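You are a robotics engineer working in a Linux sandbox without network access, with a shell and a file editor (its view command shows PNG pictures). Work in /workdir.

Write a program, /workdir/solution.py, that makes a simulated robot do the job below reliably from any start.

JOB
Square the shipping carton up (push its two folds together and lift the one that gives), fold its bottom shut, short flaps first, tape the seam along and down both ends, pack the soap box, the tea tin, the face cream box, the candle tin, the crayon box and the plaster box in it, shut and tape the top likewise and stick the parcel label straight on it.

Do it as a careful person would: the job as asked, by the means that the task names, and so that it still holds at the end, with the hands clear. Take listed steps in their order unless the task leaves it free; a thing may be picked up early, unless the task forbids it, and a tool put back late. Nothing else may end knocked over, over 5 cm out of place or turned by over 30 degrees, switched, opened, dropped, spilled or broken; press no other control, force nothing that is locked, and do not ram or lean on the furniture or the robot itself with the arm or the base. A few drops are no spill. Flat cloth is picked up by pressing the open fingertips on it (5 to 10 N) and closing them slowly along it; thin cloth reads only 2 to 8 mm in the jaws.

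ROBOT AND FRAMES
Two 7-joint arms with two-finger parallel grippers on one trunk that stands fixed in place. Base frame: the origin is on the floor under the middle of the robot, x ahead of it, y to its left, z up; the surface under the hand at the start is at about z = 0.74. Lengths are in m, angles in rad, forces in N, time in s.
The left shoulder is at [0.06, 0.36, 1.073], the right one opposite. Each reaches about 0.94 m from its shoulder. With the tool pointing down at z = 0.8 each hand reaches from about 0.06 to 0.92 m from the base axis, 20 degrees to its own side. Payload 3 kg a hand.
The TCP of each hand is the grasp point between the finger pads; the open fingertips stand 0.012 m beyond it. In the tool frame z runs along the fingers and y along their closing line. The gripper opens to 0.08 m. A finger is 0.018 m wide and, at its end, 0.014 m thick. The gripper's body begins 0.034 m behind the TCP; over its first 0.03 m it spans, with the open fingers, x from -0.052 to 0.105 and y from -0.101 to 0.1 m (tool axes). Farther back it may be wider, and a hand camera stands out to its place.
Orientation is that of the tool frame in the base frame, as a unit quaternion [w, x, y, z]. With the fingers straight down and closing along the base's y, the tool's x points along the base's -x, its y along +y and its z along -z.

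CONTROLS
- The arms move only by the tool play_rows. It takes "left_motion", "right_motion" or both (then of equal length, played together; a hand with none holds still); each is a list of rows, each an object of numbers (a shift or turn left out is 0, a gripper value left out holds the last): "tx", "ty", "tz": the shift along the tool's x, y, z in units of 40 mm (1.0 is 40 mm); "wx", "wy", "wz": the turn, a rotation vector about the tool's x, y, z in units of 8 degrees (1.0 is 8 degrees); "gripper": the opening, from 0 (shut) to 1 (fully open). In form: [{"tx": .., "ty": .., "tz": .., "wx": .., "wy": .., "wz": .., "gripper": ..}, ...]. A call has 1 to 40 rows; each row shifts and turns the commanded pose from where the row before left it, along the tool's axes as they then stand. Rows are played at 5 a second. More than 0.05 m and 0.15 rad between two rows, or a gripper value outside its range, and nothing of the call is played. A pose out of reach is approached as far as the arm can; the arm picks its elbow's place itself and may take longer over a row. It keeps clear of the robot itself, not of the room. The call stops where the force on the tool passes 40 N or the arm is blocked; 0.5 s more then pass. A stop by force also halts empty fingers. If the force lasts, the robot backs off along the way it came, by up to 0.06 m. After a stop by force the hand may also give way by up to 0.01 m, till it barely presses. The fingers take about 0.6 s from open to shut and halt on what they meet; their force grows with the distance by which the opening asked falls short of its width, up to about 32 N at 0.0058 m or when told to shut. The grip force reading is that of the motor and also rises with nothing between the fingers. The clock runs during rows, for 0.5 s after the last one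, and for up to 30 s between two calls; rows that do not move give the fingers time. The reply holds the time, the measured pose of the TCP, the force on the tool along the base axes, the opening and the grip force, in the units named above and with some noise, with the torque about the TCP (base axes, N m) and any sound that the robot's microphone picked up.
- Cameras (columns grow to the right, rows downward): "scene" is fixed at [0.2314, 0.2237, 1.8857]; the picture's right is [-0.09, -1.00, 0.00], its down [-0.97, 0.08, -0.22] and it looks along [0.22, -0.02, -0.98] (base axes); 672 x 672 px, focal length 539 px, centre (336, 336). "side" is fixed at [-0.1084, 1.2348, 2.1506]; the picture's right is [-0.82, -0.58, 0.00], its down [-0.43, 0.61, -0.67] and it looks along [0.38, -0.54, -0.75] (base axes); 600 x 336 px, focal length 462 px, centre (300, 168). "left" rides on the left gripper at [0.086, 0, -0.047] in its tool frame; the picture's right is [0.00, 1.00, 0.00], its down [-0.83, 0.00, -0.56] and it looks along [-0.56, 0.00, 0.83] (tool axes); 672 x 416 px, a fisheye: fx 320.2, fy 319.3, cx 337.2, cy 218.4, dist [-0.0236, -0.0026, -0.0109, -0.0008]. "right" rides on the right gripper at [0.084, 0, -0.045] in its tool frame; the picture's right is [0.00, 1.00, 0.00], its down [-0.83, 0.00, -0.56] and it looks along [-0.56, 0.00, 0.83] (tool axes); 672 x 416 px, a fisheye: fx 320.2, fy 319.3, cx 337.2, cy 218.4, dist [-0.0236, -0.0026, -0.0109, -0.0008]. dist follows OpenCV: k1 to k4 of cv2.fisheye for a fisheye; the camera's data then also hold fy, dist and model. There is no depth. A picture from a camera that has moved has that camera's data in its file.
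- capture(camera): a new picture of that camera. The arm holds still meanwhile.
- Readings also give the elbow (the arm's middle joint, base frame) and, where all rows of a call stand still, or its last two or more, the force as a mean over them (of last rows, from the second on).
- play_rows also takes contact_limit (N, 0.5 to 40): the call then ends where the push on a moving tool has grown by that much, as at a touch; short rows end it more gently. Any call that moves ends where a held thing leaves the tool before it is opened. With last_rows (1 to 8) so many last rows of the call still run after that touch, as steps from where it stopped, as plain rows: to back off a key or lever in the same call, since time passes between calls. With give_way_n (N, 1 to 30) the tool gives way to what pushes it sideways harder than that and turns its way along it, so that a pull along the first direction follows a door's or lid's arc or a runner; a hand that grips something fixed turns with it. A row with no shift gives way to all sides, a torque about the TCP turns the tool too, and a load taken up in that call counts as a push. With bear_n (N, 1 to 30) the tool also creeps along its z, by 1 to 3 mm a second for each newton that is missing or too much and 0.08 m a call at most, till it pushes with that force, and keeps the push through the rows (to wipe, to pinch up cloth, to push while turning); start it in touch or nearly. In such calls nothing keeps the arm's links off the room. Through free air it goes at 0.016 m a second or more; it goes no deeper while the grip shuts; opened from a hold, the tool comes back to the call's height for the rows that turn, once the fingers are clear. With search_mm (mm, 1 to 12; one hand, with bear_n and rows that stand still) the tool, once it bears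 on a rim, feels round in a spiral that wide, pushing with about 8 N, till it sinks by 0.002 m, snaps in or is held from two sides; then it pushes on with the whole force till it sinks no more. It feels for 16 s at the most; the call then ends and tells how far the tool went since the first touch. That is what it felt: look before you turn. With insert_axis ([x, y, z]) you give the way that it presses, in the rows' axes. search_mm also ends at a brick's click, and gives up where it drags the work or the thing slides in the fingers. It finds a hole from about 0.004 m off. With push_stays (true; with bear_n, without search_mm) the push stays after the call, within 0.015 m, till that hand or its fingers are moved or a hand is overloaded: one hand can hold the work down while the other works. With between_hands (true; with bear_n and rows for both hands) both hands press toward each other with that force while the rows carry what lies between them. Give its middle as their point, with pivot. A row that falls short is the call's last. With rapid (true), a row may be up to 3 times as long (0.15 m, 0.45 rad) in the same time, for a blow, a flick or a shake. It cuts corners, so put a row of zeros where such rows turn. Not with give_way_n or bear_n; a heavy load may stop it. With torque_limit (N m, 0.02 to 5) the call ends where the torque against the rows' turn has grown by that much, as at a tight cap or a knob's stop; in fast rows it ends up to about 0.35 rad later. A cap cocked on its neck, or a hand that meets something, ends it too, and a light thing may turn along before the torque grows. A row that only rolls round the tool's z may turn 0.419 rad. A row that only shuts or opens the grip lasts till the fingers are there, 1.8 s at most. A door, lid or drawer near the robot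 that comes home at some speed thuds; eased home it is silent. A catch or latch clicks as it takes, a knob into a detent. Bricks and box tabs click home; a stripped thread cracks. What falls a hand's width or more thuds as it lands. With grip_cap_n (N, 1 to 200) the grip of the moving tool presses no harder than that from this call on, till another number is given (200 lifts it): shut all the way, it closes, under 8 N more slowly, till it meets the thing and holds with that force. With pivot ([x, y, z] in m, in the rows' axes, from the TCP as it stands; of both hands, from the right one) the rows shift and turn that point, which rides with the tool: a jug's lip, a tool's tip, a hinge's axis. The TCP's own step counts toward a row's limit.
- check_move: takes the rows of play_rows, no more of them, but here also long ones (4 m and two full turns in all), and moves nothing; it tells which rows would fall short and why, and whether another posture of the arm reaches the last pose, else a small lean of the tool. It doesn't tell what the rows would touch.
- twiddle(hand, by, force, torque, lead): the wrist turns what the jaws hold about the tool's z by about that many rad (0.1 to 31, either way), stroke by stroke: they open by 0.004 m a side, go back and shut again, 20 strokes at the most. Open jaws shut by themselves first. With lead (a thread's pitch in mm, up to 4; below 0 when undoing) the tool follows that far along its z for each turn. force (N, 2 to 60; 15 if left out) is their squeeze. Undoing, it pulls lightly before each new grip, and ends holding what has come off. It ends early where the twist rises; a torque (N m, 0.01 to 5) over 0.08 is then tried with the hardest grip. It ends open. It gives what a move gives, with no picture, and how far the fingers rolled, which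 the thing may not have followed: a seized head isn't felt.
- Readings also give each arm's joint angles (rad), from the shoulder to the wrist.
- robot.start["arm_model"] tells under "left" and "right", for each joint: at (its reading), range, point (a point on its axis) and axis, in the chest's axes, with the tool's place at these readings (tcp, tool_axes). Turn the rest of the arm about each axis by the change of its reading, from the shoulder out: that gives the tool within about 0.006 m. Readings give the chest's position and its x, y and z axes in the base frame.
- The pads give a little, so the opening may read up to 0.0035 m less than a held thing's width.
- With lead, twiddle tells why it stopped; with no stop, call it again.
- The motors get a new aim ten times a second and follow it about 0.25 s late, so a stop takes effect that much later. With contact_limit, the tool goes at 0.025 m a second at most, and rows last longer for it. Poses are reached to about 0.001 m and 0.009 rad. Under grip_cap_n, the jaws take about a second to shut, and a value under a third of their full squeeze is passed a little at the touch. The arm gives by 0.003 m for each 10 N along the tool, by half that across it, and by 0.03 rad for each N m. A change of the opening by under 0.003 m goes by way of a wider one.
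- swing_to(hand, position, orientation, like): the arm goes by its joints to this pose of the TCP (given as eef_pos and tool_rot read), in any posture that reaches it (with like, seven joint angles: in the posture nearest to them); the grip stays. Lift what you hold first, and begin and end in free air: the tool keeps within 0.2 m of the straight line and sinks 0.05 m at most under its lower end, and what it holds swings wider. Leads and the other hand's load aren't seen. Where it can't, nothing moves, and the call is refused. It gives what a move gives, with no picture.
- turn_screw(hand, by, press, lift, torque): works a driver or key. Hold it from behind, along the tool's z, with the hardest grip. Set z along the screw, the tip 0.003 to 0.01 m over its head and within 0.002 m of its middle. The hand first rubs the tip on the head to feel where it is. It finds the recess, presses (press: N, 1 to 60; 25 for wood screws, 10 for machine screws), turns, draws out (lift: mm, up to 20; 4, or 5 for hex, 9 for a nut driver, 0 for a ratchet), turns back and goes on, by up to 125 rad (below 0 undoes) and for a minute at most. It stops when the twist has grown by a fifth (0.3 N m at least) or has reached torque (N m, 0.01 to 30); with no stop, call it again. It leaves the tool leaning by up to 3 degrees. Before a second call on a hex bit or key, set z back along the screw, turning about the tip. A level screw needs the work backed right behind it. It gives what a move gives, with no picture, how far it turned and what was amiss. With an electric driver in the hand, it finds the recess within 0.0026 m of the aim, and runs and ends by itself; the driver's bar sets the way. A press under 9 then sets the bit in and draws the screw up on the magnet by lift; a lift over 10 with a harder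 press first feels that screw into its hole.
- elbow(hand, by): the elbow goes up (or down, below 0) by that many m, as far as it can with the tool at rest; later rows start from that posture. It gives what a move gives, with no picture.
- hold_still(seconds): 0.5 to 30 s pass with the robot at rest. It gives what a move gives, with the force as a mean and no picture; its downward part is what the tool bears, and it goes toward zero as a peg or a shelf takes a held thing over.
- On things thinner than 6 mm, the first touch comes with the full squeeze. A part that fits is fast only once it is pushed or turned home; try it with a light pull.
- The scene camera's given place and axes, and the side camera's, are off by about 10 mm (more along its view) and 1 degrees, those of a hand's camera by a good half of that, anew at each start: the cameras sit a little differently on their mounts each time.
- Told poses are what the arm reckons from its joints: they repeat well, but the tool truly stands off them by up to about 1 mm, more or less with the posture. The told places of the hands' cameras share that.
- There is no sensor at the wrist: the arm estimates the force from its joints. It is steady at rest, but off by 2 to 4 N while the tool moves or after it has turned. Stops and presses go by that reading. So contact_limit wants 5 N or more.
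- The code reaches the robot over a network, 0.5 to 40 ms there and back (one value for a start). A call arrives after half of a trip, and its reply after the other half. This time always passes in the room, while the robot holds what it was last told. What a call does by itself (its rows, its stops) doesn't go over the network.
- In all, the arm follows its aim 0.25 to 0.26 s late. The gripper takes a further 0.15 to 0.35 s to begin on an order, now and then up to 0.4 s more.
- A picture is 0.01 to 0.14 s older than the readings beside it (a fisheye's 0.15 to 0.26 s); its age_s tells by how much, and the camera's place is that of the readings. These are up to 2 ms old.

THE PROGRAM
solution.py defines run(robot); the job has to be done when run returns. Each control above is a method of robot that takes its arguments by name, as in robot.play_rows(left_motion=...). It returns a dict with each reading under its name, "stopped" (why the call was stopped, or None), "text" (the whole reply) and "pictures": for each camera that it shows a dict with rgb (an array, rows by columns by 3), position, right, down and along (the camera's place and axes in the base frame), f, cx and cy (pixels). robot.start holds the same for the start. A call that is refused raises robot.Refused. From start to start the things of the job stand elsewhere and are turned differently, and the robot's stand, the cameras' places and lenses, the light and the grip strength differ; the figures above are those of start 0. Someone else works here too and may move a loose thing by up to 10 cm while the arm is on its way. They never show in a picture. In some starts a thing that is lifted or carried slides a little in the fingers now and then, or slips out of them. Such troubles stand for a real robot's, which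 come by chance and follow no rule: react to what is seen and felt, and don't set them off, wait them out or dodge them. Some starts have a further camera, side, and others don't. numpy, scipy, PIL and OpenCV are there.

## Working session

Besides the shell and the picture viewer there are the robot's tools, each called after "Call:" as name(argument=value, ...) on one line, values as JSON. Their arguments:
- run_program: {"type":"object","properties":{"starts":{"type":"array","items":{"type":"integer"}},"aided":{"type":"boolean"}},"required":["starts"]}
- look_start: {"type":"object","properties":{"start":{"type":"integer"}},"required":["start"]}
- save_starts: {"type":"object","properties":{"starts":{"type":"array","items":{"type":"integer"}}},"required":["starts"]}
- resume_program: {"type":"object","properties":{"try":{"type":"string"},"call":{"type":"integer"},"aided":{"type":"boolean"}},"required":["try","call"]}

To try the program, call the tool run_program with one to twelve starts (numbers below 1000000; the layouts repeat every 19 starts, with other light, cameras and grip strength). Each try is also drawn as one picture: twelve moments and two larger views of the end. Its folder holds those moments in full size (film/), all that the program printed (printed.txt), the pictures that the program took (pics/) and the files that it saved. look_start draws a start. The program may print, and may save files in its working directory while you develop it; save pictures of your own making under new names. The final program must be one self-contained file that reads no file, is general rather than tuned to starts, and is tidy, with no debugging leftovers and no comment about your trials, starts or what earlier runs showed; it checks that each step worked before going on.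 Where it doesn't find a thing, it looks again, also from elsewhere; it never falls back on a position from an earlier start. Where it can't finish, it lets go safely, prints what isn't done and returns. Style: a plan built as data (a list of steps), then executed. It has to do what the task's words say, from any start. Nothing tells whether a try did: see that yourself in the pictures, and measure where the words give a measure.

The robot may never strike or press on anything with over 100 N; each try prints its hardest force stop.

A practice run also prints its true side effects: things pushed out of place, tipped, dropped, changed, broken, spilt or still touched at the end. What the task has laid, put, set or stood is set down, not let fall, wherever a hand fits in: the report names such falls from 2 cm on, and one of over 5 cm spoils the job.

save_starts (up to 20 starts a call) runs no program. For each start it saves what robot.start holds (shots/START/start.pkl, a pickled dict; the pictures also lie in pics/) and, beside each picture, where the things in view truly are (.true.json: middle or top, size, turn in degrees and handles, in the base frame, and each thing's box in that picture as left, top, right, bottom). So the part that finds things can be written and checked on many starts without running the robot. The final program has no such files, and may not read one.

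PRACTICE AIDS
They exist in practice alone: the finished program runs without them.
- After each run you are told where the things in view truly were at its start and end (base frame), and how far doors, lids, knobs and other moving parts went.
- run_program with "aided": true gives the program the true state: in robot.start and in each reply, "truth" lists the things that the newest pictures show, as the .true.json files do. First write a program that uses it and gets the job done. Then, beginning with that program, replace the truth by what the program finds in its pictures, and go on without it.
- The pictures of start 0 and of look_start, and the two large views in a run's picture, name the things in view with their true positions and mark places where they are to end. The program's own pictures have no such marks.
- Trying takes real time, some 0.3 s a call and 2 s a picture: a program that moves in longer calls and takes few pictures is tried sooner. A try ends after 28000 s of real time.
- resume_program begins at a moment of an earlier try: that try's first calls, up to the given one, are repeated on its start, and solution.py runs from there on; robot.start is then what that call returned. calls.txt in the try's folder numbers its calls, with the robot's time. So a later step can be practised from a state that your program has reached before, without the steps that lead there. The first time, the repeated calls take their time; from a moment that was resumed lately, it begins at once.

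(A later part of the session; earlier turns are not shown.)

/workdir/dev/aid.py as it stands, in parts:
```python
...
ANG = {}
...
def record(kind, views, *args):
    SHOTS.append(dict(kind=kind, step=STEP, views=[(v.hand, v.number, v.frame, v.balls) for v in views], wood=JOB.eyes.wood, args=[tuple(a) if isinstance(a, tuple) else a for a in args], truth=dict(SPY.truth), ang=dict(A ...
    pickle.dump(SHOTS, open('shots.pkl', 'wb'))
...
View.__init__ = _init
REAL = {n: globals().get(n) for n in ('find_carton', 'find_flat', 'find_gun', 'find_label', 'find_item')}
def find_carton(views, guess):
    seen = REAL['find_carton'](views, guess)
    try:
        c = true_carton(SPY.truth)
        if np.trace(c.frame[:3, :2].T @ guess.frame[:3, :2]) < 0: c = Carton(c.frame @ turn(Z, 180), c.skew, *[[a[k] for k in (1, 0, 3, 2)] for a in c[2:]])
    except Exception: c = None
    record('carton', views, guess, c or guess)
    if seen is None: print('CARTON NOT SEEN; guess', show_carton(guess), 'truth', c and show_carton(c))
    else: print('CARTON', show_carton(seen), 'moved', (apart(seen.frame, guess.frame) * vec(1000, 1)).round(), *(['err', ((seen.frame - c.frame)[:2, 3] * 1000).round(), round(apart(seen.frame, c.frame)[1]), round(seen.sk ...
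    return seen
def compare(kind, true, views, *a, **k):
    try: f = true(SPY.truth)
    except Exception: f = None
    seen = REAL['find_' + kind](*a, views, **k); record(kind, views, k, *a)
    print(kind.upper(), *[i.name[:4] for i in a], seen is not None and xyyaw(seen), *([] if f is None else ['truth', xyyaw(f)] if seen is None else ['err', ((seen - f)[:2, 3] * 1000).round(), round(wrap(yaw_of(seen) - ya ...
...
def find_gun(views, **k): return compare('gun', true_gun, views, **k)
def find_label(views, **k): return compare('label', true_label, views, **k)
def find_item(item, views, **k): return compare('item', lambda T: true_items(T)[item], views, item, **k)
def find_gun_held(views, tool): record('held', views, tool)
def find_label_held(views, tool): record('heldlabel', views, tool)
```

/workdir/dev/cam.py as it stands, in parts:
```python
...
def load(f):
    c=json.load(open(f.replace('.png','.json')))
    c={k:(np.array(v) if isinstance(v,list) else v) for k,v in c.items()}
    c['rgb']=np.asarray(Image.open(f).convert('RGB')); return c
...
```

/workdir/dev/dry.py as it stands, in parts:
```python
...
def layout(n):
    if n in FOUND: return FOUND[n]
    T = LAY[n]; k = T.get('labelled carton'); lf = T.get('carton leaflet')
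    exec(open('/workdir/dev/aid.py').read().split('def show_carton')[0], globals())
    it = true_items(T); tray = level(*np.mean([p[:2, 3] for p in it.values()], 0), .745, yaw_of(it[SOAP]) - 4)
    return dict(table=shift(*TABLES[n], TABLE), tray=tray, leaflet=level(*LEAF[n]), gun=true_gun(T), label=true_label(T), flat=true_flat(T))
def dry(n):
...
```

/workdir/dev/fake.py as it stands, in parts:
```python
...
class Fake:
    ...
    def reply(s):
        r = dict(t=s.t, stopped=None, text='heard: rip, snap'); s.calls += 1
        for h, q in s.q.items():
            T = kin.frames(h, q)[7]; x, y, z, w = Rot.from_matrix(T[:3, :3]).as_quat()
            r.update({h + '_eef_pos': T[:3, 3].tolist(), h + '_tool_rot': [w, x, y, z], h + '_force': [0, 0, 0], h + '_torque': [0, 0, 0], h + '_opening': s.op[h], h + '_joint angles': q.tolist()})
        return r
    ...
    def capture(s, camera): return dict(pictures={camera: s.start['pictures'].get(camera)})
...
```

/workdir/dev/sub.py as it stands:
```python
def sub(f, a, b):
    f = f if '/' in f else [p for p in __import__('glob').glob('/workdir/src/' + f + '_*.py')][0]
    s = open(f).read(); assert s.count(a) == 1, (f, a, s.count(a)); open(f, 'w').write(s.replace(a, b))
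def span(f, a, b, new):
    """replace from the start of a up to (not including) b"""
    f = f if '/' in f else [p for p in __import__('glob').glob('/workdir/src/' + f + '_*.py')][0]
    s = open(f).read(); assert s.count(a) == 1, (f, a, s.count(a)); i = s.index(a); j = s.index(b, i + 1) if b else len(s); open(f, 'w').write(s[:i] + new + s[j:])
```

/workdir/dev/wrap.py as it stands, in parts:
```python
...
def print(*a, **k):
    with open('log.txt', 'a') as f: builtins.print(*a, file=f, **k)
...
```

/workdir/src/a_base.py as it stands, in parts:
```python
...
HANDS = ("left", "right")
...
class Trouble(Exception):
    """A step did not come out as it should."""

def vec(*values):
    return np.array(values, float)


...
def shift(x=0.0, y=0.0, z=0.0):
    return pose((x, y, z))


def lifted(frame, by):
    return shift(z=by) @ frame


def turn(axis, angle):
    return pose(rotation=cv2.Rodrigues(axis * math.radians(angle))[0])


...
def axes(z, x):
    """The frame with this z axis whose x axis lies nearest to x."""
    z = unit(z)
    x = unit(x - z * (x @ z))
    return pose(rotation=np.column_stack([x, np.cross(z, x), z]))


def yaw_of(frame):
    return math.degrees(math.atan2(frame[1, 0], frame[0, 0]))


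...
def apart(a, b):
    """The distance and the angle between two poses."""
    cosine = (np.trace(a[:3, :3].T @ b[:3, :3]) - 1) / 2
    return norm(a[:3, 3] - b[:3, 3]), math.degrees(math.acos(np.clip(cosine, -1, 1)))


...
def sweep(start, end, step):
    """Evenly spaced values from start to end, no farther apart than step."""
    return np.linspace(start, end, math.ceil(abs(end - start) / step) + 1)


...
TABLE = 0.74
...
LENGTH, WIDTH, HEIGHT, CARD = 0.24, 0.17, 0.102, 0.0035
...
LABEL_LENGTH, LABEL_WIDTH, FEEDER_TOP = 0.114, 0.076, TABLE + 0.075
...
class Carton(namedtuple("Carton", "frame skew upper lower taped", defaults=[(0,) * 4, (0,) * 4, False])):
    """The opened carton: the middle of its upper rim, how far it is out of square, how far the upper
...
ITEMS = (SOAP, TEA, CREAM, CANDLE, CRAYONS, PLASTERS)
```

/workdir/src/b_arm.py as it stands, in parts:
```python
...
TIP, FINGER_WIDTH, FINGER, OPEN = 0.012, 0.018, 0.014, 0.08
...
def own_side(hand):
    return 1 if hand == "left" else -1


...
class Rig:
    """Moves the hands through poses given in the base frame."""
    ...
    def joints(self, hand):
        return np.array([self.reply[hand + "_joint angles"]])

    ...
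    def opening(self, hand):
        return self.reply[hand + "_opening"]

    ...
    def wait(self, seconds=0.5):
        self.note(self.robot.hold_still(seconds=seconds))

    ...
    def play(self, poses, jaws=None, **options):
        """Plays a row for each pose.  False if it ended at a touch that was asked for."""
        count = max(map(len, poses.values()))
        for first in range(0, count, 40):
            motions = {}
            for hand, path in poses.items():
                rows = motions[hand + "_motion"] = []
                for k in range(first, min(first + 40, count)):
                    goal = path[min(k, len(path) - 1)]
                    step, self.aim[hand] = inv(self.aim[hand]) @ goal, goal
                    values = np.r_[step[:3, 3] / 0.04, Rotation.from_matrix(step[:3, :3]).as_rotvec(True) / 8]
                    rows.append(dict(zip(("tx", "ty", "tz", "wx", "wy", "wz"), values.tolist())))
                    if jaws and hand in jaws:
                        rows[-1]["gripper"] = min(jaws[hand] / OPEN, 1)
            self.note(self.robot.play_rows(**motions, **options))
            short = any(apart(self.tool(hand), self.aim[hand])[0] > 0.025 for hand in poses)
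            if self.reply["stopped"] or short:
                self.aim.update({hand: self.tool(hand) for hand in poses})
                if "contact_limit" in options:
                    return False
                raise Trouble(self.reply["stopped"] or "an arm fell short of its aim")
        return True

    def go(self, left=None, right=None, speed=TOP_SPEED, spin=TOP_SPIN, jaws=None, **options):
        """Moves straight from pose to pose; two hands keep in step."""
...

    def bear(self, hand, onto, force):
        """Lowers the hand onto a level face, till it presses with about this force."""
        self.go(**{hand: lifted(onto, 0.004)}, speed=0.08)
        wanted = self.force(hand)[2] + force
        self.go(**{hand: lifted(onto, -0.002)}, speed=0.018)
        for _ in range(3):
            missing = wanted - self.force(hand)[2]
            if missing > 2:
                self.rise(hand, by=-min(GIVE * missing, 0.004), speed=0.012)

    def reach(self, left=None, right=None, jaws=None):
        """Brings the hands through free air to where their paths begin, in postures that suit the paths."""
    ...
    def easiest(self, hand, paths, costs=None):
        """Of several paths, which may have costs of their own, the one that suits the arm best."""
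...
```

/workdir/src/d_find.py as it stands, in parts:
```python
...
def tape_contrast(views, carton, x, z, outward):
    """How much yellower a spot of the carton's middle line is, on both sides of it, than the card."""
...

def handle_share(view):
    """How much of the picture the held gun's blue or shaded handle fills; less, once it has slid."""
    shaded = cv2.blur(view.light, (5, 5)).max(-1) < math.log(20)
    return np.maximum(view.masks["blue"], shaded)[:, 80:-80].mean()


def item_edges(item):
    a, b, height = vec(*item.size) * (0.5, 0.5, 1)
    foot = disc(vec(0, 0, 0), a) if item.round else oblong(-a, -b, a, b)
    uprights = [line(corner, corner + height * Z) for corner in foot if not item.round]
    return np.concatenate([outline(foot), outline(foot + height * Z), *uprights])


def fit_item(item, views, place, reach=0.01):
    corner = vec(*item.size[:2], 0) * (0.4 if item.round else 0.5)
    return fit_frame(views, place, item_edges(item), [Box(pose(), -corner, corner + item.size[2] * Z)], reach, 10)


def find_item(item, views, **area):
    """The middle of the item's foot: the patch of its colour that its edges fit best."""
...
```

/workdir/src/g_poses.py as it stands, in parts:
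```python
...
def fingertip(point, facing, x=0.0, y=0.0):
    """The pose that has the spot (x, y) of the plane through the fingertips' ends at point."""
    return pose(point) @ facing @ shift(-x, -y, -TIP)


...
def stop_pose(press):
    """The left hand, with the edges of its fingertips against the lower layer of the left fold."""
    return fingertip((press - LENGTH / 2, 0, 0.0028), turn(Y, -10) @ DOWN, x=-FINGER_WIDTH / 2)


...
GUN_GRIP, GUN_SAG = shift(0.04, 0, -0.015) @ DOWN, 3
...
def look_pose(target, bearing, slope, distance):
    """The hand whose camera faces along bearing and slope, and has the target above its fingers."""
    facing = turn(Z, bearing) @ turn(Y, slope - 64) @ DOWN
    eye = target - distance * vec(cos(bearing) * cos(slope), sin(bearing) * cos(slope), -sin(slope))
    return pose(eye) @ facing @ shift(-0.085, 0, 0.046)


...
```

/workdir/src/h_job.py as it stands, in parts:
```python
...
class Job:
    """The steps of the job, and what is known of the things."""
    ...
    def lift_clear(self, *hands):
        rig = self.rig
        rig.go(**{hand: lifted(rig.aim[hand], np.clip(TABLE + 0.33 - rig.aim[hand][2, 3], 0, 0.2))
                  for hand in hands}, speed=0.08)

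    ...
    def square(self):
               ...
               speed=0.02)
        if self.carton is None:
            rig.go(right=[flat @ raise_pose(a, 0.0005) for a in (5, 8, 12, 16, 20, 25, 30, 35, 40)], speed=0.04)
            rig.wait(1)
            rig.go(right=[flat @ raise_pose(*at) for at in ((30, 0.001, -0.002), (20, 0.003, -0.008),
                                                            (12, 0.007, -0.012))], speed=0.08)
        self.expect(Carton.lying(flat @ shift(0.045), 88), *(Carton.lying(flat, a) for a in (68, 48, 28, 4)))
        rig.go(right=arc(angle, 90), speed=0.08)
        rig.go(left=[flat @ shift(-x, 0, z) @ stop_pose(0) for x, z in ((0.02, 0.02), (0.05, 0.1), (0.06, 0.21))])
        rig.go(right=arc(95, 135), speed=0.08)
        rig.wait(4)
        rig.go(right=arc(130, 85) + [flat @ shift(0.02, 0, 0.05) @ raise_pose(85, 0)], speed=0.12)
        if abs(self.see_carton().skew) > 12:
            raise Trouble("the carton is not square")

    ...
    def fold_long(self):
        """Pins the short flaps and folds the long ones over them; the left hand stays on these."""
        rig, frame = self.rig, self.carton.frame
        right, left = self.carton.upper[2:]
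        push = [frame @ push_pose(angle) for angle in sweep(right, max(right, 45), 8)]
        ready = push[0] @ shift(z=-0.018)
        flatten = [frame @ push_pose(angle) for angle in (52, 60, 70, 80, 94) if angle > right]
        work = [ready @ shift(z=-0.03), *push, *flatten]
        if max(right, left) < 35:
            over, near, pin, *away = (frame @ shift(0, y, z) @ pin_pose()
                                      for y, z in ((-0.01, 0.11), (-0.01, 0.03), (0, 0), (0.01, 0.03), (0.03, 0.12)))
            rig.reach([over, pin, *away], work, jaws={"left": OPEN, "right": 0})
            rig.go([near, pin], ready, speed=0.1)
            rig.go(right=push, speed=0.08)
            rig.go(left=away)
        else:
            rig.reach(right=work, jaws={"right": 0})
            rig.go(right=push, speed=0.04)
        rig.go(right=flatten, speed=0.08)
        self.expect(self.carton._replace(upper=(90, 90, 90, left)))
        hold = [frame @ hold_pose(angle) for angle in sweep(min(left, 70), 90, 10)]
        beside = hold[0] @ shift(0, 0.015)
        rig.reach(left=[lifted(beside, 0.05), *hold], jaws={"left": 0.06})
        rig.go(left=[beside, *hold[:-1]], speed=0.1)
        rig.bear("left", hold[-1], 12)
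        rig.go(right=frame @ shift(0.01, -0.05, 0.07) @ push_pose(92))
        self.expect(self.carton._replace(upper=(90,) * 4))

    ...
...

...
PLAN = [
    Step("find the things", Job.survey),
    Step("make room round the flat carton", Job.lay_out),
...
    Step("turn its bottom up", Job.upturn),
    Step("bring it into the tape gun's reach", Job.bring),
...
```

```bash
            rig.go(left=frame @ shift(0, 0.06, 0.08) @ brace_pose())
        self.expect(self.carton._replace(taped=True))

    def return_gun(self):
        rig = self.rig
        if "right" in self.put_down:
            self.lower_gun()
            self.release("right", 0.045)
        rig.rise("right", by=0.07)
        if apart(self.gun, self.gun_home)[0] > 0.015:
            self.slide_gun(self.gun_home)
            rig.rise("right", by=0.04)
        self.gun_home = None

    def check_tape(self, part):
        """Looks at the seam and both its ends.  A gap is given a second strip."""
        rig, frame = self.rig, self.see_flaps_again().frame
        if not self.carton.taped:
            raise Trouble("the flaps have come open")
        near, far = apply(frame, [(x, 0, -0.01) for x in (-0.1, 0.12)])
        beyond = [[look_pose(far, yaw_of(frame) + bearing, slope, distance)]
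                  for bearing in (150, 135, 120) for slope in (50, 58) for distance in (0.2, 0.24)]
        costs = [10 * max(0.02 - clearance(hands_at(*way), rig.boxes()), 0) + k / 500 for k, way in enumerate(beyond)]
        rig.reach(look_pose(near, yaw_of(frame) - 35, 45, 0.3), rig.easiest("right", beyond, costs))
        gaps = untaped(self.eyes.snap(), self.carton)
        self.strips[part] += 1
        if gaps and self.strips[part] < 2:
            raise Trouble("no tape is seen on the " + " and ".join(gaps))
        self.flaws += [f"tape the {part}'s {gap}" for gap in gaps]

''')
span('h','    def pack(self, item):',None,'''    def pick(self, item):
        """Lifts the item; returns how high over its foot it is held."""
        rig, (length, width, height) = self.rig, item.size
        rig.reach(self.best_grip(item), self.watch("right", 0.46), jaws={"left": width + 0.014})
        place = self.items[item] = self.locate(
            item.name, lambda views: find_item(item, views, **table_area(self.table)), self.items[item], "left")
        over, grip = self.best_grip(item)

        def lower():
            rig.reach(left=[lifted(grip, 0.045), grip])
            rig.go(left=grip, contact_limit=8)

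        lower()
        found, quality = fit_item(item, self.eyes.snap("left"), place, 0.02)
        if apart(rig.tool("left"), grip)[0] > 0.004 or apart(found, place)[0] > 0.007 or quality < 0.3:
            raise Trouble(f"the {item.name} is not between the fingers")
        if abs(rig.jaws("left", 0) - width) > 0.006:
            raise Trouble(f"the {item.name} is not in the hand")
        spare = (length - width) / 2
        shape = np.array(beads((-spare, 0, height / 2), (spare, 0, height / 2), 0.03))
        rig.load["left"] = placed(inv(grip) @ place, shape)
        self.put_down["left"] = lambda: rig.opening("left") > 0.01 and lower()
        self.taken.add(item)
        rig.go(left=over)
        return grip[2, 3] - place[2, 3]

    def stow(self, item, held):
        """Stands the item in the carton, by feel, and pushes it on to its end."""
        rig, (_, width, height) = self.rig, item.size

        def poses(*stations):
            return [self.carton.frame @ item_pose(item, *station) for station in stations]

        rig.reach(left=poses((0, 0.19), (0.026, 0.04, 12), (-0.019, 0.04, -5)))
        self.locate_carton("right")
        if rig.opening("left") < 0.01:
            raise Trouble(f"the {item.name} has slipped out")
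        rig.go(left=poses((0, 0.19), (0, held + 0.04), (0.026, held + 0.026, 12)), speed=0.15)
        rig.go(left=poses((0.026, held - 0.005, 12)), contact_limit=8)
        self.release("left", width + 0.012)
        if item.row:
            rig.go(left=poses((0.02, height + 0.024, 10)), speed=0.1)
            rig.go(left=poses((-0.019, height + 0.024, -5)), speed=0.05, jaws={"left": 0})
            rig.go(left=poses((-0.019, height, -5), (0.008, height)), speed=0.06)
            rig.jaws("left", OPEN)
        rig.go(left=poses((0, height + 0.025), (0, 0.19)), jaws={"left": width + 0.012})

    def lies_inside(self, item):
        self.rig.reach(left=self.carton.frame @ item_pose(item, 0, 0.19))
        return share_inside(item, self.eyes.snap("left"), self.carton) > 0.25

    def pack(self, item):
        if item not in self.taken or not self.lies_inside(item):
            self.stow(item, self.pick(item))
            if not self.lies_inside(item):
                raise Trouble(f"the {item.name} is not seen in the carton")
        del self.items[item]

    # ------------------------------------------------------------------------ labelling

    def over_label_place(self, height):
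        return lifted(self.carton.frame @ LABEL_PLACE, height)

    def take_label(self):
        """Peels the label off the feeder, and looks how it lies in the fingers."""
        rig = self.rig
        rig.reach(self.watch("left"), look_pose(self.label[:3, 3], -45, 64, 0.22), jaws={"right": 0.036})
        self.label = self.locate("label", lambda views: find_label(views, **around(self.label, 0.2)),
                                 self.label, "right")
        rig.room["feeder"] = feeder_boxes(self.label)
        over, before, grip, peeled = (self.label @ shift(x, 0, z) @ LABEL_PINCH
                                      for x, z in ((-0.04, 0.06), (-0.04, 0), (0, 0), (-0.07, 0.07)))

        def put_back():
            rig.reach(right=[lifted(grip, 0.05), grip])
            rig.go(right=grip, speed=0.05)
            rig.jaws("right", 0.036)
            rig.go(right=before, speed=0.05)

        rig.reach(right=[over, before, grip])
        rig.go(right=before)
        rig.go(right=grip, speed=0.08)
        rig.jaws("right", 0)
        rig.load["right"], self.put_down["right"] = np.array(beads((0, 0, 0.03), (0, 0, 0.09), 0.04)), put_back
        rig.go(right=peeled, speed=0.06)
        rig.rise("right")
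        shown = self.over_label_place(0.06)
        rig.reach(look_pose(shown[:3, 3], yaw_of(shown) - 100, 55, 0.27),
                  [self.over_label_place(z) @ LABEL_PINCH for z in (0.14, 0.016)])
        rig.go(right=shown @ LABEL_PINCH, speed=0.12)
        held = self.locate("label", lambda views: find_label(views, shown[2, 3], **around(shown, 0.11)), shown, "left")
        self.pinch = inv(held) @ shown @ LABEL_PINCH

    def lay_label(self):
        """The left hand pins the label's far end on the carton before the right one lets go."""
        rig, goal = self.rig, self.over_label_place(0)
        if "right" in self.put_down:
            pin = goal @ fingertip((0.04, 0, 0), turn(Y, 25) @ axes(-Z, X))
            rig.reach(left=[lifted(pin, 0.09), pin], jaws={"left": 0.02})
            rig.go(lifted(pin, 0.04), lifted(goal @ self.pinch, 0.016), speed=0.08)
            rig.bear("left", pin, 6)
            self.release("right", 0.006)
        rig.go(right=[goal @ shift(x, 0, z) @ self.pinch for x, z in ((-0.03, 0.03), (-0.08, 0.1))], speed=0.06)

    def press_label(self):
        """Smooths the label from its middle outward, by opening the fingers on it."""
        rig, goal = self.rig, self.over_label_place(0)
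        rig.reach(right=self.watch("right", 0.42))
        for y in (0, -0.025, 0.025):
            spot = goal @ fingertip((0, y, 0), axes(-Z, Y))
            rig.rise("left", by=0.02, jaws={"left": 0})
            rig.reach(left=[lifted(spot, 0.015), spot])
            rig.bear("left", spot, 8)
            rig.jaws("left", OPEN)
        rig.rise("left")

    def check_label(self):
        frame, place = self.see_carton().frame, self.over_label_place(0)
        label = inv(frame) @ self.locate(
            "label", lambda views: find_label(views, place[2, 3], **around(place, 0.16)), place, *HANDS)
        if abs(wrap(yaw_of(label), 180)) > 6 or abs(label[1, 3]) > (WIDTH - LABEL_WIDTH) / 2 + 2 * CARD:
            self.flaws.append("get the label straight on the top")


# ---------------------------------------------------------------------------- the plan

# After a trouble the work goes on from so many steps back; the hand named in keeps holds on meanwhile.
Step = namedtuple("Step", "title action arguments back keeps", defaults=[(), 0, None])
TRIES = 4


def shutting(part, depth):
    return [Step(f"fold the {part}'s short flaps", Job.fold_short, (depth,)),
            Step(f"fold the {part}'s long flaps", Job.fold_long),
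            Step(f"see that the {part} is shut", Job.see_seam, back=1),
            Step("take the tape gun", Job.take_gun, back=1, keeps="left"),
            Step(f"start the tape on the {part}'s far end", Job.start_tape, back=2, keeps="left"),
            Step(f"tape the {part}'s seam and near end", Job.run_tape),
            Step("put the tape gun back", Job.return_gun, keeps="right"),
            Step(f"check the {part}'s tape", Job.check_tape, (part,), back=6)]


PLAN = [
    Step("find the things", Job.survey),
    Step("make room round the flat carton", Job.lay_out),
    Step("square the carton up", Job.square, back=1),
    Step("turn its bottom up", Job.upturn),
    Step("bring it into the tape gun's reach", Job.bring),
    *shutting("bottom", 128),
    Step("turn the carton upright", Job.turn_upright),
    Step("bring it into the tape gun's reach", Job.bring),
    Step("spread the top's short flaps", Job.spread, (SHORT,)),
    Step("spread the top's long flaps", Job.spread, (LONG,)),
    *(Step(f"pack the {item.name}", Job.pack, (item,)) for item in ITEMS),
    Step("set the top's short flaps upright", Job.gather, (SHORT, 30)),
    Step("set the top's long flaps upright", Job.gather, (LONG, 0)),
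    *shutting("top", 120),
    Step("take the label", Job.take_label),
    Step("lay the label on the carton", Job.lay_label, keeps="right"),
    Step("press the label down", Job.press_label),
    Step("check the label", Job.check_label),
]


def execute(job, plan, at=0):
    """Works through the plan; returns the steps that are left undone."""
    troubles, failed = Counter(), None
    while at < len(plan):
        step = plan[at]
        try:
            if failed:
                job.recover(failed.keeps)
                failed = None
            step.action(job, *step.arguments)
            at += 1
        except (Trouble, job.rig.robot.Refused) as trouble:
            print(f"Trouble in the step '{step.title}': {trouble}")
            troubles[at] += 1
            if troubles[at] == TRIES:
                break
            if not failed:
                failed, at = step, at - step.back
    return plan[at:]


def run(robot):
    job = Job(robot)
    undone = [step.title for step in execute(job, PLAN)]
    if undone:
        for hand in HANDS:
            with suppress(Trouble, robot.Refused):
                job.let_go(hand)
    undone = job.flaws + undone
    print("Not done: " + "; ".join(undone) if undone else "The parcel is packed, taped and labelled.")
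''')
E
python3 /tmp/ed.py && ./build; cat dev/dry.py dev/fake.py dev/dryall dev/load.py
```

```text
2023 solution.py
"""dry.py [-v] starts: the plan on a kinematic robot, with things where they are expected"""
import sys, os; sys.path.insert(0, '/workdir/dev'); from fake import Fake
exec(open('/workdir/dev/load.py').read())
LAY = pickle.load(open('/workdir/dev/layouts.pkl', 'rb')); V = '-v' in sys.argv
def layout(n):
    if n in FOUND: return FOUND[n]
    T = LAY[n]; k = T.get('labelled carton'); lf = T.get('carton leaflet')
    exec(open('/workdir/dev/aid.py').read().split('def show_carton')[0], globals())
    it = true_items(T); tray = level(*np.mean([p[:2, 3] for p in it.values()], 0), .745, yaw_of(it[SOAP]) - 4)
    return dict(table=shift(*TABLES[n], TABLE), tray=tray, leaflet=level(*LEAF[n]), gun=true_gun(T), label=true_label(T), flat=true_flat(T))
def dry(n):
    f = layout(n); T = LAY[n]; worst = {}; cur = [None]
    def watch(s, e):
        for h, err in e.items():
            b = job.rig.arms[h].balls(s.q[h][None], np.concatenate([hand_balls(s.op[h]), job.rig.load[h] * (1, 1, 1, .4 if h == 'left' else 1)]))[0]
            o = HANDS[h == 'left']; ob = job.rig.arms[o].balls(s.q[o][None], np.concatenate([hand_balls(s.op[o]), job.rig.load[o]]))[0]
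            vals = {h[0] + ' miss': .004 - np.max(err), 'arms': spacing(b, ob) - .005, **{h[0] + ' ' + k: clearance(b[12:], v) + (.003 if k == 'table' else 0 if k == 'items' else -.005) for k, v in job.rig.room.items() if v and k != 'carton' and not (k == 'tray' and 'pack' in cur[0]) and not (k == 'gun' and 'tape gun' in cur[0] and 'reach' not in cur[0]) and not (k == 'feeder' and 'label' in cur[0])}}
            for k, v in vals.items():
                if v < worst.get(k, (0,))[0]:
                    own = job.rig.arms[h].owner + [7] * 99; tag = ''
                    if k == 'arms': i, j = np.unravel_index((norm(b[:, None, :3] - ob[:, :3], axis=-1) - b[:, None, 3] - ob[:, 3]).argmin(), (len(b), len(ob))); tag = f'{h[0]}{own[i]}-{own[j]}'
                    elif 'miss' not in k: tag = own[12 + np.min([x.distance(b[12:, :3]) - b[12:, 3] for x in job.rig.room[k[2:]]], 0).argmin()]
                    worst[k] = (round(float(v), 3), tag, *[fr.lineno for fr in traceback.extract_stack() if 'h_job' in fr.filename])
    r = Fake(n, watch); job = Job(r)
    job.eyes.take = lambda *h: job.rig.wait() or [0, 0]; job.eyes.calibrate = job.eyes.corrected = lambda v: v
    items = {i: level(*T[i.name]['centre'][:2], TRAY_FLOOR, 0 if i.round else T[i.name]['yaw']) for i in ITEMS}
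    globals().update(TopView=lambda *a: 0, find_carton=lambda v, g: g, find_item=lambda i, *a, **k: items[i], find_gun_held=lambda *a: GUN_GRIP @ turn(Y, -3), find_label_held=lambda *a: 0,
                     **{'find_' + n: lambda *a, n=n, **k: f[n] if getattr(job, n) is None else getattr(job, n) for n in f})
    jaws = job.rig.jaws; way0 = job.rig.way
    def way(h, *a):
        w = way0(h, *a)
        if '-w' in sys.argv and (w.swings or w.strain > .03): print('    way', h, [fr.lineno for fr in traceback.extract_stack() if 'h_job' in fr.filename], f'strain {w.strain:.2f}', 'SWING' if w.swings else '', w.trail[0].round(2), w.trail[-1].round(2))
        return w
    job.rig.way = way
    def fake_jaws(h, o):
        if o == 0: o = .022 if 'take' in cur[0] else step.arguments[0].size[1] if 'pack' in cur[0] else .003 if 'bring' in cur[0] else 0
        return jaws(h, o)
    job.rig.jaws = fake_jaws
    for k, step in enumerate(PLAN):
        cur[0] = step.title; worst.clear(); t, sw, c = r.t, r.swings, time.process_time()
        try: step.action(job, *step.arguments); msg = ''
        except Trouble as e: msg = 'TROUBLE ' + str(e) + ' @' + str([fr.lineno for fr in traceback.extract_tb(sys.exc_info()[2]) if 'h_job' in fr.filename])
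        bad = {k: v for k, v in worst.items() if v[0] < -.002}
        if V or bad or msg: print(n, k, step.title, f't={r.t - t:.0f} swings={r.swings - sw} cpu={time.process_time() - c:.1f}', bad or '', msg, xyyaw(job.carton.frame if job.carton else job.flat))
        if msg: break
    print(n, f'total t={r.t:.0f} swings={r.swings} calls={r.calls}', 'edge', f['table'][0, 3].round(2), 'work', xyyaw(job.work_spot()), flush=True)
    return job
if __name__ == '__main__':
    for n in [int(a) for a in sys.argv[1:] if a[0] != '-']: job = dry(n)
"""kinematic stand-in for the robot"""
import sys; sys.path.insert(0, '/workdir/dev')
import kin, numpy as np, pickle
from scipy.spatial.transform import Rotation as Rot
class Fake:
    class Refused(Exception): pass
    def __init__(s, n, watch=None):
        s.start = pickle.load(open(f'/workdir/shots/{n}/start.pkl', 'rb')); s.t = 0; s.watch = watch; s.swings = 0; s.calls = 0
        s.start['truth'] = list(pickle.load(open('/workdir/dev/layouts.pkl', 'rb'))[n].values())
        s.q = {h: np.array(s.start[h + '_joint angles']) for h in ('left', 'right')}; s.op = {h: .08 for h in s.q}; s.aim = {}
        for h in s.q:
            w, x, y, z = s.start[h + '_tool_rot']; s.aim[h] = kin.pose(s.start[h + '_eef_pos'], Rot.from_quat([x, y, z, w]).as_matrix())
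            s.q[h] = kin.ik(h, s.q[h], s.aim[h])[0]
    def reply(s):
        r = dict(t=s.t, stopped=None, text='heard: rip, snap'); s.calls += 1
        for h, q in s.q.items():
            T = kin.frames(h, q)[7]; x, y, z, w = Rot.from_matrix(T[:3, :3]).as_quat()
            r.update({h + '_eef_pos': T[:3, 3].tolist(), h + '_tool_rot': [w, x, y, z], h + '_force': [0, 0, 0], h + '_torque': [0, 0, 0], h + '_opening': s.op[h], h + '_joint angles': q.tolist()})
        return r
    def play_rows(s, left_motion=None, right_motion=None, **kw):
        M = {h: m for h, m in (('left', left_motion), ('right', right_motion)) if m is not None}
        assert len({len(m) for m in M.values()}) == 1 and all(1 <= len(m) <= 40 for m in M.values())
        for k in range(len(list(M.values())[0])):
            e = {}
            for h, m in M.items():
                v = np.array([m[k].get(n, 0) for n in 'tx ty tz wx wy wz'.split()]); p, w = v[:3] * .04, np.radians(v[3:] * 8)
                assert kw.get('rapid') or np.linalg.norm(p) <= .05 and np.linalg.norm(w) <= .15, (p, w)
                s.aim[h] = s.aim[h] @ kin.pose(p, Rot.from_rotvec(w).as_matrix())
                if 'gripper' in m[k]: assert 0 <= m[k]['gripper'] <= 1; s.op[h] = m[k]['gripper'] * .08
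                s.q[h], e[h] = kin.ik(h, s.q[h], s.aim[h])
            s.t += .2
            if s.watch: s.watch(s, e)
        s.t += .55
        return s.reply()
    def hold_still(s, seconds): s.t += seconds; return s.reply()
    def capture(s, camera): return dict(pictures={camera: s.start['pictures'].get(camera)})
    def swing_to(s, hand, position, orientation, like=None):
        w, x, y, z = orientation; s.aim[hand] = kin.pose(position, Rot.from_quat([x, y, z, w]).as_matrix())
        q = kin.ik(hand, like, s.aim[hand])[0]; s.swings += 1
        for s.q[hand] in np.linspace(s.q[hand], q, 15):
            if s.watch: s.watch(s, {hand: 0})
        s.t += 4
        return s.reply()
#!/bin/bash
export OMP_NUM_THREADS=1; cd /workdir; A=(); B=(); k=0
for s in "$@"; do if [ $((k%2)) = 0 ]; then A+=($s); else B+=($s); fi; k=$((k+1)); done
python3 dev/dry.py ${A[@]} > /tmp/w/o1 2>&1 & python3 dev/dry.py ${B[@]} > /tmp/w/o2 2>&1; wait; cat /tmp/w/o1 /tmp/w/o2 | cut -c1-200
import glob, pickle, sys, time
for f in sorted(glob.glob('/workdir/src/*.py')) + ['/workdir/dev/wrap.py']:
    exec(compile(open(f).read(), f, 'exec'))
print = builtins.print
FOUND = {s: dict(zip('table tray leaflet gun label flat'.split(), f)) if not isinstance(f, dict) else f for s, f in pickle.load(open('/workdir/dev/found.pkl', 'rb')).items()}
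START = pickle.load(open('/workdir/shots/0/start.pkl', 'rb'))
```

```bash
cd /workdir; cat > dev/exe.py <<'E'

def state_of(job):
    d = {k: tuple(v) if isinstance(v, Carton) else v for k, v in vars(job).items() if k not in ('rig', 'eyes', 'put_down', 'otherwise', 'taken')}
    d['items'] = {i.name: p for i, p in job.items.items()}
    return dict(job=d, aim=job.rig.aim, load=job.rig.load, joints={h: job.rig.joints(h) for h in HANDS}, opening={h: job.rig.opening(h) for h in HANDS}, room={n: [(b.frame, b.half, isinstance(b, Drum)) for b in bs] for n, bs in job.rig.room.items()}, eyes={k: v for k, v in vars(job.eyes).items() if k != 'rig'}, ang=ANG)
def restore(job, s):
    vars(job).update(s['job']); job.items = {i: job.items[i.name] for i in ITEMS if i.name in job.items}; job.carton = job.carton and Carton(*job.carton); job.rig.aim, job.rig.load = s['aim'], s['load']
    job.rig.room = {n: [(Drum if d else Box)(f, -h, h) for f, h, d in bs] for n, bs in s['room'].items()}; vars(job.eyes).update(s['eyes']); ANG.update(s['ang'])
    if len(job.rig.load['right']): job.put_down['right'] = job.lower_gun if not job.rig.room['gun'] else lambda: 0
def run(robot):
    global SPY, JOB
    SPY = Spy(robot); JOB = job = Job(SPY); states = {}; first = 0
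    if 'RESUME' in globals():
        first, SPY.n, s = pickle.loads(zlib.decompress(base64.b64decode(RESUME))); restore(job, pickle.loads(s))
    def wrapped(k, step):
        def action(job, *a):
            global STEP; STEP = k
            states.setdefault(k, (k, SPY.n, pickle.dumps(state_of(job)))); pickle.dump(states, open('states.pkl', 'wb'))
            print(f'== {k} {step.title} (call {SPY.n}, cpu {time.process_time():.0f}, {time.strftime("%H:%M")})')
            try: step.action(job, *a)
            except (Trouble, robot.Refused) as e:
                where = '>'.join(f'{f.name}:{f.lineno}' for f in traceback.extract_tb(e.__traceback__)[1:3]); print('TROUBLE', where); builtins.print(f'trouble {k} #{SPY.n} {where} {str(e)[:70]}')
                SPY.capture(camera='scene'); raise
        return step._replace(action=action)
    try: left = execute(job, [wrapped(*ks) for ks in enumerate(PLAN)][:globals().get('LAST', 99) + 1], first)
    except Exception: print(traceback.format_exc()); builtins.print('CRASH', traceback.format_exc()[-300:]); return
    builtins.print('flaws', job.flaws, 'left', len(left))
E
cat > /tmp/ed.py <<'E'
exec(open('/workdir/dev/sub.py').read())
A='/workdir/dev/aid.py'
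sub(A,'''def find_carton(views, guess):
    seen = REAL['find_carton'](views, guess)''','''def find_carton(views, guess, *more):
    seen = REAL['find_carton'](views, guess, *more)''')
sub(A,'for a in c[2:]]','for a in c[2:4]]')
sub(A,"record('carton', views, guess, c or guess)","record('carton', views, guess, c or seen or guess, *more)")
sub(A,"'find_label', 'find_item')}","'find_label', 'find_item', 'handle_share', 'untaped', 'share_inside', 'fit_item')}")
span(A,'def find_label(views','def find_item',"""def find_label(views, z=FEEDER_TOP, **k): return compare('label', true_label, views, z=z, **k)
""")
span(A,'def find_gun_held',None,'''def handle_share(view):
    r = REAL['handle_share'](view); record('held', [view]); print(f'HANDLE {r:.2f}'); return r
def untaped(views, c):
    r = REAL['untaped'](views, c); record('tape', views, c); e = LENGTH / 2 + CARD
    f = lambda L: ''.join(str(int(np.clip(10 * tape_contrast(views, c, *s), 0, 9))) for s in L)
    print('TAPE', r, f([(-e, z, -X) for z in sweep(-.08, -.005, .005)]), f([(x, CARD / 2, Z) for x in sweep(-.11, .11, .02)]), f([(e, z, X) for z in sweep(-.005, -.08, .005)])); return r
def share_inside(item, views, c):
    r = REAL['share_inside'](item, views, c); record('inside', views, item, c); print(f'INSIDE {r:.2f}'); return r
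def fit_item(item, views, place, reach=0.01):
    r = REAL['fit_item'](item, views, place, reach)
    if reach > .01: record('fingers', views, item, place); print(f'FINGERS {apart(r[0], place)[0] * 1000:.0f} q{r[1]:.2f}')
    return r
_way = Rig.way
def _logged_way(self, hand, *a):
    w = _way(self, hand, *a)
    if w.strain > .08 or w.swings: print(f'WAY {hand} {w.strain:.2f} swings {len(w.swings)}', *([w.trail[0].round(1), w.trail[-1].round(1)] if w.swings else []))
    return w
Rig.way = _logged_way
''')
D='/workdir/dev/dry.py'
sub(D,"find_carton=lambda v, g: g,","find_carton=lambda v, g, *o: g, handle_share=lambda *v: 1, untaped=lambda *a: [], share_inside=lambda *a: 1, fit_item=lambda i, v, p, r: (p, 1),")
sub(D," find_gun_held=lambda *a: GUN_GRIP @ turn(Y, -3), find_label_held=lambda *a: 0,","")
sub(D,"    jaws = job.rig.jaws;","""    globals()['find_label'] = lambda v, z=None, **k: f['label'] if z is None else job.over_label_place(z - job.over_label_place(0)[2, 3])
    job.rig.force = lambda h: vec(0, 10 * own_side(h), 20) * r.calls
    jaws = job.rig.jaws;""")
sub(D,"o = .022 if 'take' in cur[0]","o = .022 if 'take the tape' in cur[0]")
E
python3 /tmp/ed.py; mkdir -p /tmp/w; time dev/dryall 0 1 2 3 4 6 7 8 9 10 12 17 18
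```

```text
0 26 fold the top's long flaps t=30 swings=2 cpu=4.8 {'arms': (-0.004, 'l5-4', 389)}  (0.397,0.178,11)
0 32 check the top's tape t=3 swings=0 cpu=0.4  TROUBLE the left arm finds no clear way @[517] (0.397,0.178,11)
0 total t=570 swings=22 calls=354 edge 0.25 work (0.397,0.178,11)
2 33 take the label t=22 swings=1 cpu=0.3 {'r table': (-0.01, 7, 630)}  (0.562,0.004,-11)
2 34 lay the label on the carton t=12 swings=1 cpu=0.4 {'arms': (-0.004, 'r5-3', 648)}  (0.562,0.004,-11)
2 35 press the label down t=25 swings=2 cpu=1.2 {'arms': (-0.038, 'r7-4', 653)}  (0.562,0.004,-11)
2 total t=554 swings=12 calls=354 edge 0.4 work (0.562,0.004,-11)
4 33 take the label t=27 swings=2 cpu=0.5 {'r table': (-0.01, 7, 630)}  (0.567,0.022,-10)
4 35 press the label down t=25 swings=2 cpu=1.4 {'arms': (-0.033, 'r7-4', 653)}  (0.567,0.022,-10)
4 total t=579 swings=16 calls=362 edge 0.45 work (0.567,0.022,-10)
7 1 make room round the flat carton t=13 swings=0 cpu=0.9 {'r gun': (-0.009, 7, 192)}  (0.461,0.167,-85)
7 4 bring it into the tape gun's reach t=18 swings=2 cpu=0.5 {'l stand': (-0.012, 3, 311, 91)}  (0.416,0.148,8)
7 32 check the top's tape t=7 swings=1 cpu=0.6  TROUBLE the left arm finds no clear way @[517] (0.416,0.148,8)
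7 total t=527 swings=16 calls=324 edge 0.35 work (0.416,0.148,8)
9 26 fold the top's long flaps t=30 swings=2 cpu=2.0 {'l stand': (-0.006, 3, 389)}  (0.387,0.184,12)
9 30 tape the top's seam and near end t=22 swings=0 cpu=0.3 {'l stand': (-0.003, 3, 478)}  (0.387,0.184,12)
9 32 check the top's tape t=8 swings=1 cpu=0.8  TROUBLE the left arm finds no clear way @[517] (0.387,0.184,12)
9 total t=559 swings=23 calls=335 edge 0.3 work (0.387,0.184,12)
12 26 fold the top's long flaps t=33 swings=3 cpu=4.9 {'arms': (-0.003, 'l4-4', 389)}  (0.509,0.089,-2)
12 33 take the label t=25 swings=0 cpu=0.2 {'r table': (-0.01, 7, 630)}  (0.509,0.089,-2)
12 35 press the label down t=25 swings=2 cpu=1.4 {'arms': (-0.019, 'r7-4', 653)}  (0.509,0.089,-2)
12 total t=579 swings=16 calls=360 edge 0.4 work (0.509,0.089,-2)
18 1 make room round the flat carton t=25 swings=2 cpu=2.4 {'arms': (-0.024, 'l5-4', 191)}  (0.428,0.276,-75)
18 2 square the carton up t=23 swings=1 cpu=2.5 {'l miss': (-0.091, '', 230)} TROUBLE an arm fell short of its aim @[230] (0.391,0.216,-75)
18 total t=62 swings=3 calls=32 edge 0.26 work (0.378,0.190,13)
1 26 fold the top's long flaps t=22 swings=3 cpu=4.0  TROUBLE the left arm finds no clear way @[387] (0.368,0.195,14)
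1 total t=495 swings=23 calls=307 edge 0.25 work (0.368,0.195,14)
3 33 take the label t=23 swings=1 cpu=0.4 {'r table': (-0.01, 7, 630)}  (0.567,0.022,-10)
3 34 lay the label on the carton t=12 swings=1 cpu=0.4 {'arms': (-0.008, 'r5-3', 648)}  (0.567,0.022,-10)
3 35 press the label down t=30 swings=3 cpu=1.5 {'arms': (-0.044, 'r7-4', 653)}  (0.567,0.022,-10)
3 total t=571 swings=15 calls=363 edge 0.45 work (0.567,0.022,-10)
6 3 turn its bottom up t=20 swings=1 cpu=1.2 {'r rack': (-0.007, 3, 288, 263)}  (0.450,0.146,90)
6 32 check the top's tape t=7 swings=1 cpu=0.5  TROUBLE the left arm finds no clear way @[517] (0.415,0.166,9)
6 total t=519 swings=13 calls=319 edge 0.3 work (0.415,0.166,9)
8 32 check the top's tape t=3 swings=0 cpu=0.4  TROUBLE the left arm finds no clear way @[517] (0.433,0.154,7)
8 total t=508 swings=11 calls=317 edge 0.35 work (0.433,0.154,7)
10 32 check the top's tape t=3 swings=0 cpu=0.4  TROUBLE the left arm finds no clear way @[517] (0.397,0.179,11)
10 total t=543 swings=17 calls=341 edge 0.35 work (0.397,0.179,11)
17 2 square the carton up t=30 swings=0 cpu=0.2 {'l tray': (-0.003, 7, 221)}  (0.551,0.092,-90)
17 33 take the label t=23 swings=1 cpu=0.4 {'r table': (-0.01, 7, 630)}  (0.567,0.022,-10)
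17 35 press the label down t=25 swings=2 cpu=1.3 {'arms': (-0.033, 'r7-4', 653)}  (0.567,0.022,-10)
17 total t=573 swings=15 calls=361 edge 0.45 work (0.567,0.022,-10)
real	3m6.290s
user	6m0.068s
sys	0m0.523s
```

```bash
cd /workdir; cat > /tmp/ed.py <<'E'
exec(open('/workdir/dev/sub.py').read())
D='/workdir/dev/dry.py'
sub(D,"""    for k, step in enumerate(PLAN):
""","""    first, last = (int(os.environ.get(k, v)) for k, v in (('F', 0), ('L', 99)))
    for k, step in list(enumerate(PLAN))[first:last + 1]:
        if k == first and k: s, (r.q, r.op, r.aim) = pickle.load(open(f'/tmp/w/s{n}_{k}', 'rb')); restore(job, s); job.rig.wait()
        pickle.dump((state_of(job), (r.q, r.op, r.aim)), open(f'/tmp/w/s{n}_{k}', 'wb'))
""")
sub(D,"def layout(n):","exec(open('/workdir/dev/exe.py').read()); ANG = {}\ndef layout(n):")
sub(D,"job.rig.load[h] * (1, 1, 1, .4 if h == 'left' else 1)","job.rig.load[h] * (1, 1, 1, .4 if h == 'left' or 'label' in cur[0] else 1)")
sub('a','''def vec(''','''class FellShort(Trouble):
    """An arm did not get to its aim."""


def vec(''')
sub('b','''raise Trouble(self.reply["stopped"] or "an arm fell short of its aim")''','''raise Trouble(self.reply["stopped"]) if self.reply["stopped"] else FellShort("an arm fell short")''')
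sub('b','''    def bear(self''','''    def retreat(self, **paths):
        """Backs off along a path, as far as the arm can follow it."""
        with suppress(FellShort):
            self.go(**paths)

    def bear(self''')
sub('h','rig.go(left=[flat @ shift(-x, 0, z) @ stop_pose(0) for x, z in ((0.02, 0.02), (0.05, 0.1), (0.06, 0.21))])','rig.retreat(left=[flat @ shift(-x, y, z) @ stop_pose(0)\n                          for x, y, z in ((0.02, 0, 0.02), (0.05, 0.02, 0.1), (0.06, 0.06, 0.21))])')
sub('h','rig.reach([over, pin, *away], work','rig.reach([over, pin], work')
sub('h','rig.go(left=away)','rig.retreat(left=away)')
sub('h','''        rig.go(**{hand: lifted(rig.aim[hand], np.clip(TABLE + 0.33 - rig.aim[hand][2, 3], 0, 0.2))
                  for hand''','''        rig.retreat(**{hand: lifted(rig.aim[hand], np.clip(TABLE + 0.33 - rig.aim[hand][2, 3], 0, 0.2))
                       for hand''')
sub('h','for bearing in (150, 135, 120)','for bearing in (-150, -135, -120)')
sub('h','''rig.reach(look_pose(near, yaw_of(frame) - 35, 45, 0.3), rig.easiest("right", beyond, costs))''','''rig.reach(rig.easiest("left", beyond, costs), look_pose(near, yaw_of(frame) + 45, 45, 0.26))''')
sub('h','fingertip((0.04, 0, 0), turn(Y, 25) @ axes(-Z, X))','fingertip((0.04, 0, 0), turn(X, -25) @ turn(Y, 10) @ axes(-Z, Y), x=FINGER_WIDTH / 2)')
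sub('h','''jaws={"left": 0.02})
            rig.go(lifted(pin''','''jaws={"left": 0})
            rig.go(lifted(pin''')
sub('h','rig.go(right=[goal @ shift(x, 0, z) @ self.pinch for x, z in ((-0.03, 0.03), (-0.08, 0.1))], speed=0.06)','rig.retreat(right=[goal @ shift(*by) @ self.pinch for by in ((-0.03, 0, 0.03), (-0.06, -0.06, 0.08))],\n                    speed=0.06)')
E
python3 /tmp/ed.py; L=2 python3 dev/dry.py -w 18 7 | cut -c1-200; dev/dryall 0 1 2 3 6 7 8 9 10 12 18 17; grep -n "" src/h_job.py | sed -n '188,193p;388,392p'
```

```text
Traceback (most recent call last):
  File "/workdir/dev/dry.py", line 55, in <module>
    for n in [int(a) for a in sys.argv[1:] if a[0] != '-']: job = dry(n)
                                                                  ~~~^^^
  File "/workdir/dev/dry.py", line 45, in dry
    pickle.dump((state_of(job), (r.q, r.op, r.aim)), open(f'/tmp/w/s{n}_{k}', 'wb'))
    ~~~~~~~~~~~^^^^^^^^^^^^^^^^^^^^^^^^^^^^^^^^^^^^^^^^^^^^^^^^^^^^^^^^^^^^^^^^^^^^^
AttributeError: Can't get local object 'dry.<locals>.<lambda>'
Traceback (most recent call last):
  File "/workdir/dev/dry.py", line 55, in <module>
    for n in [int(a) for a in sys.argv[1:] if a[0] != '-']: job = dry(n)
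                                                                  ~~~^^^
  File "/workdir/dev/dry.py", line 45, in dry
    pickle.dump((state_of(job), (r.q, r.op, r.aim)), open(f'/tmp/w/s{n}_{k}', 'wb'))
    ~~~~~~~~~~~^^^^^^^^^^^^^^^^^^^^^^^^^^^^^^^^^^^^^^^^^^^^^^^^^^^^^^^^^^^^^^^^^^^^^
AttributeError: Can't get local object 'dry.<locals>.<lambda>'
188:        rig.reach(**hands((0, 0.2)), jaws=dict.fromkeys(HANDS, 0.004))
189:        self.see_flat()
190:        slide = [(share, -0.004) for share in sweep(0, 1, 1 / (1 + apart(self.flat, spot)[1] // 10))]
191:        rig.reach(**hands((0, 0.012), *slide))
192:        rig.go(**hands(slide[0]), speed=0.025)
193:        rig.go(**hands(*slide), speed=0.05)
388:        rig.reach(left=[lifted(beside, 0.05), *hold], jaws={"left": 0.06})
389:        rig.go(left=[beside, *hold[:-1]], speed=0.1)
390:        rig.bear("left", hold[-1], 12)
391:        rig.go(right=frame @ shift(0.01, -0.05, 0.07) @ push_pose(92))
392:        self.expect(self.carton._replace(upper=(90,) * 4))Traceback (most recent call last):
  File "/workdir/dev/dry.py", line 55, in <module>
    for n in [int(a) for a in sys.argv[1:] if a[0] != '-']: job = dry(n)
                                                                  ~~~^^^
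  File "/workdir/dev/dry.py", line 45, in dry
    pickle.dump((state_of(job), (r.q, r.op, r.aim)), open(f'/tmp/w/s{n}_{k}', 'wb'))
    ~~~~~~~~~~~^^^^^^^^^^^^^^^^^^^^^^^^^^^^^^^^^^^^^^^^^^^^^^^^^^^^^^^^^^^^^^^^^^^^^
AttributeError: Can't get local object 'dry.<locals>.<lambda>'
```

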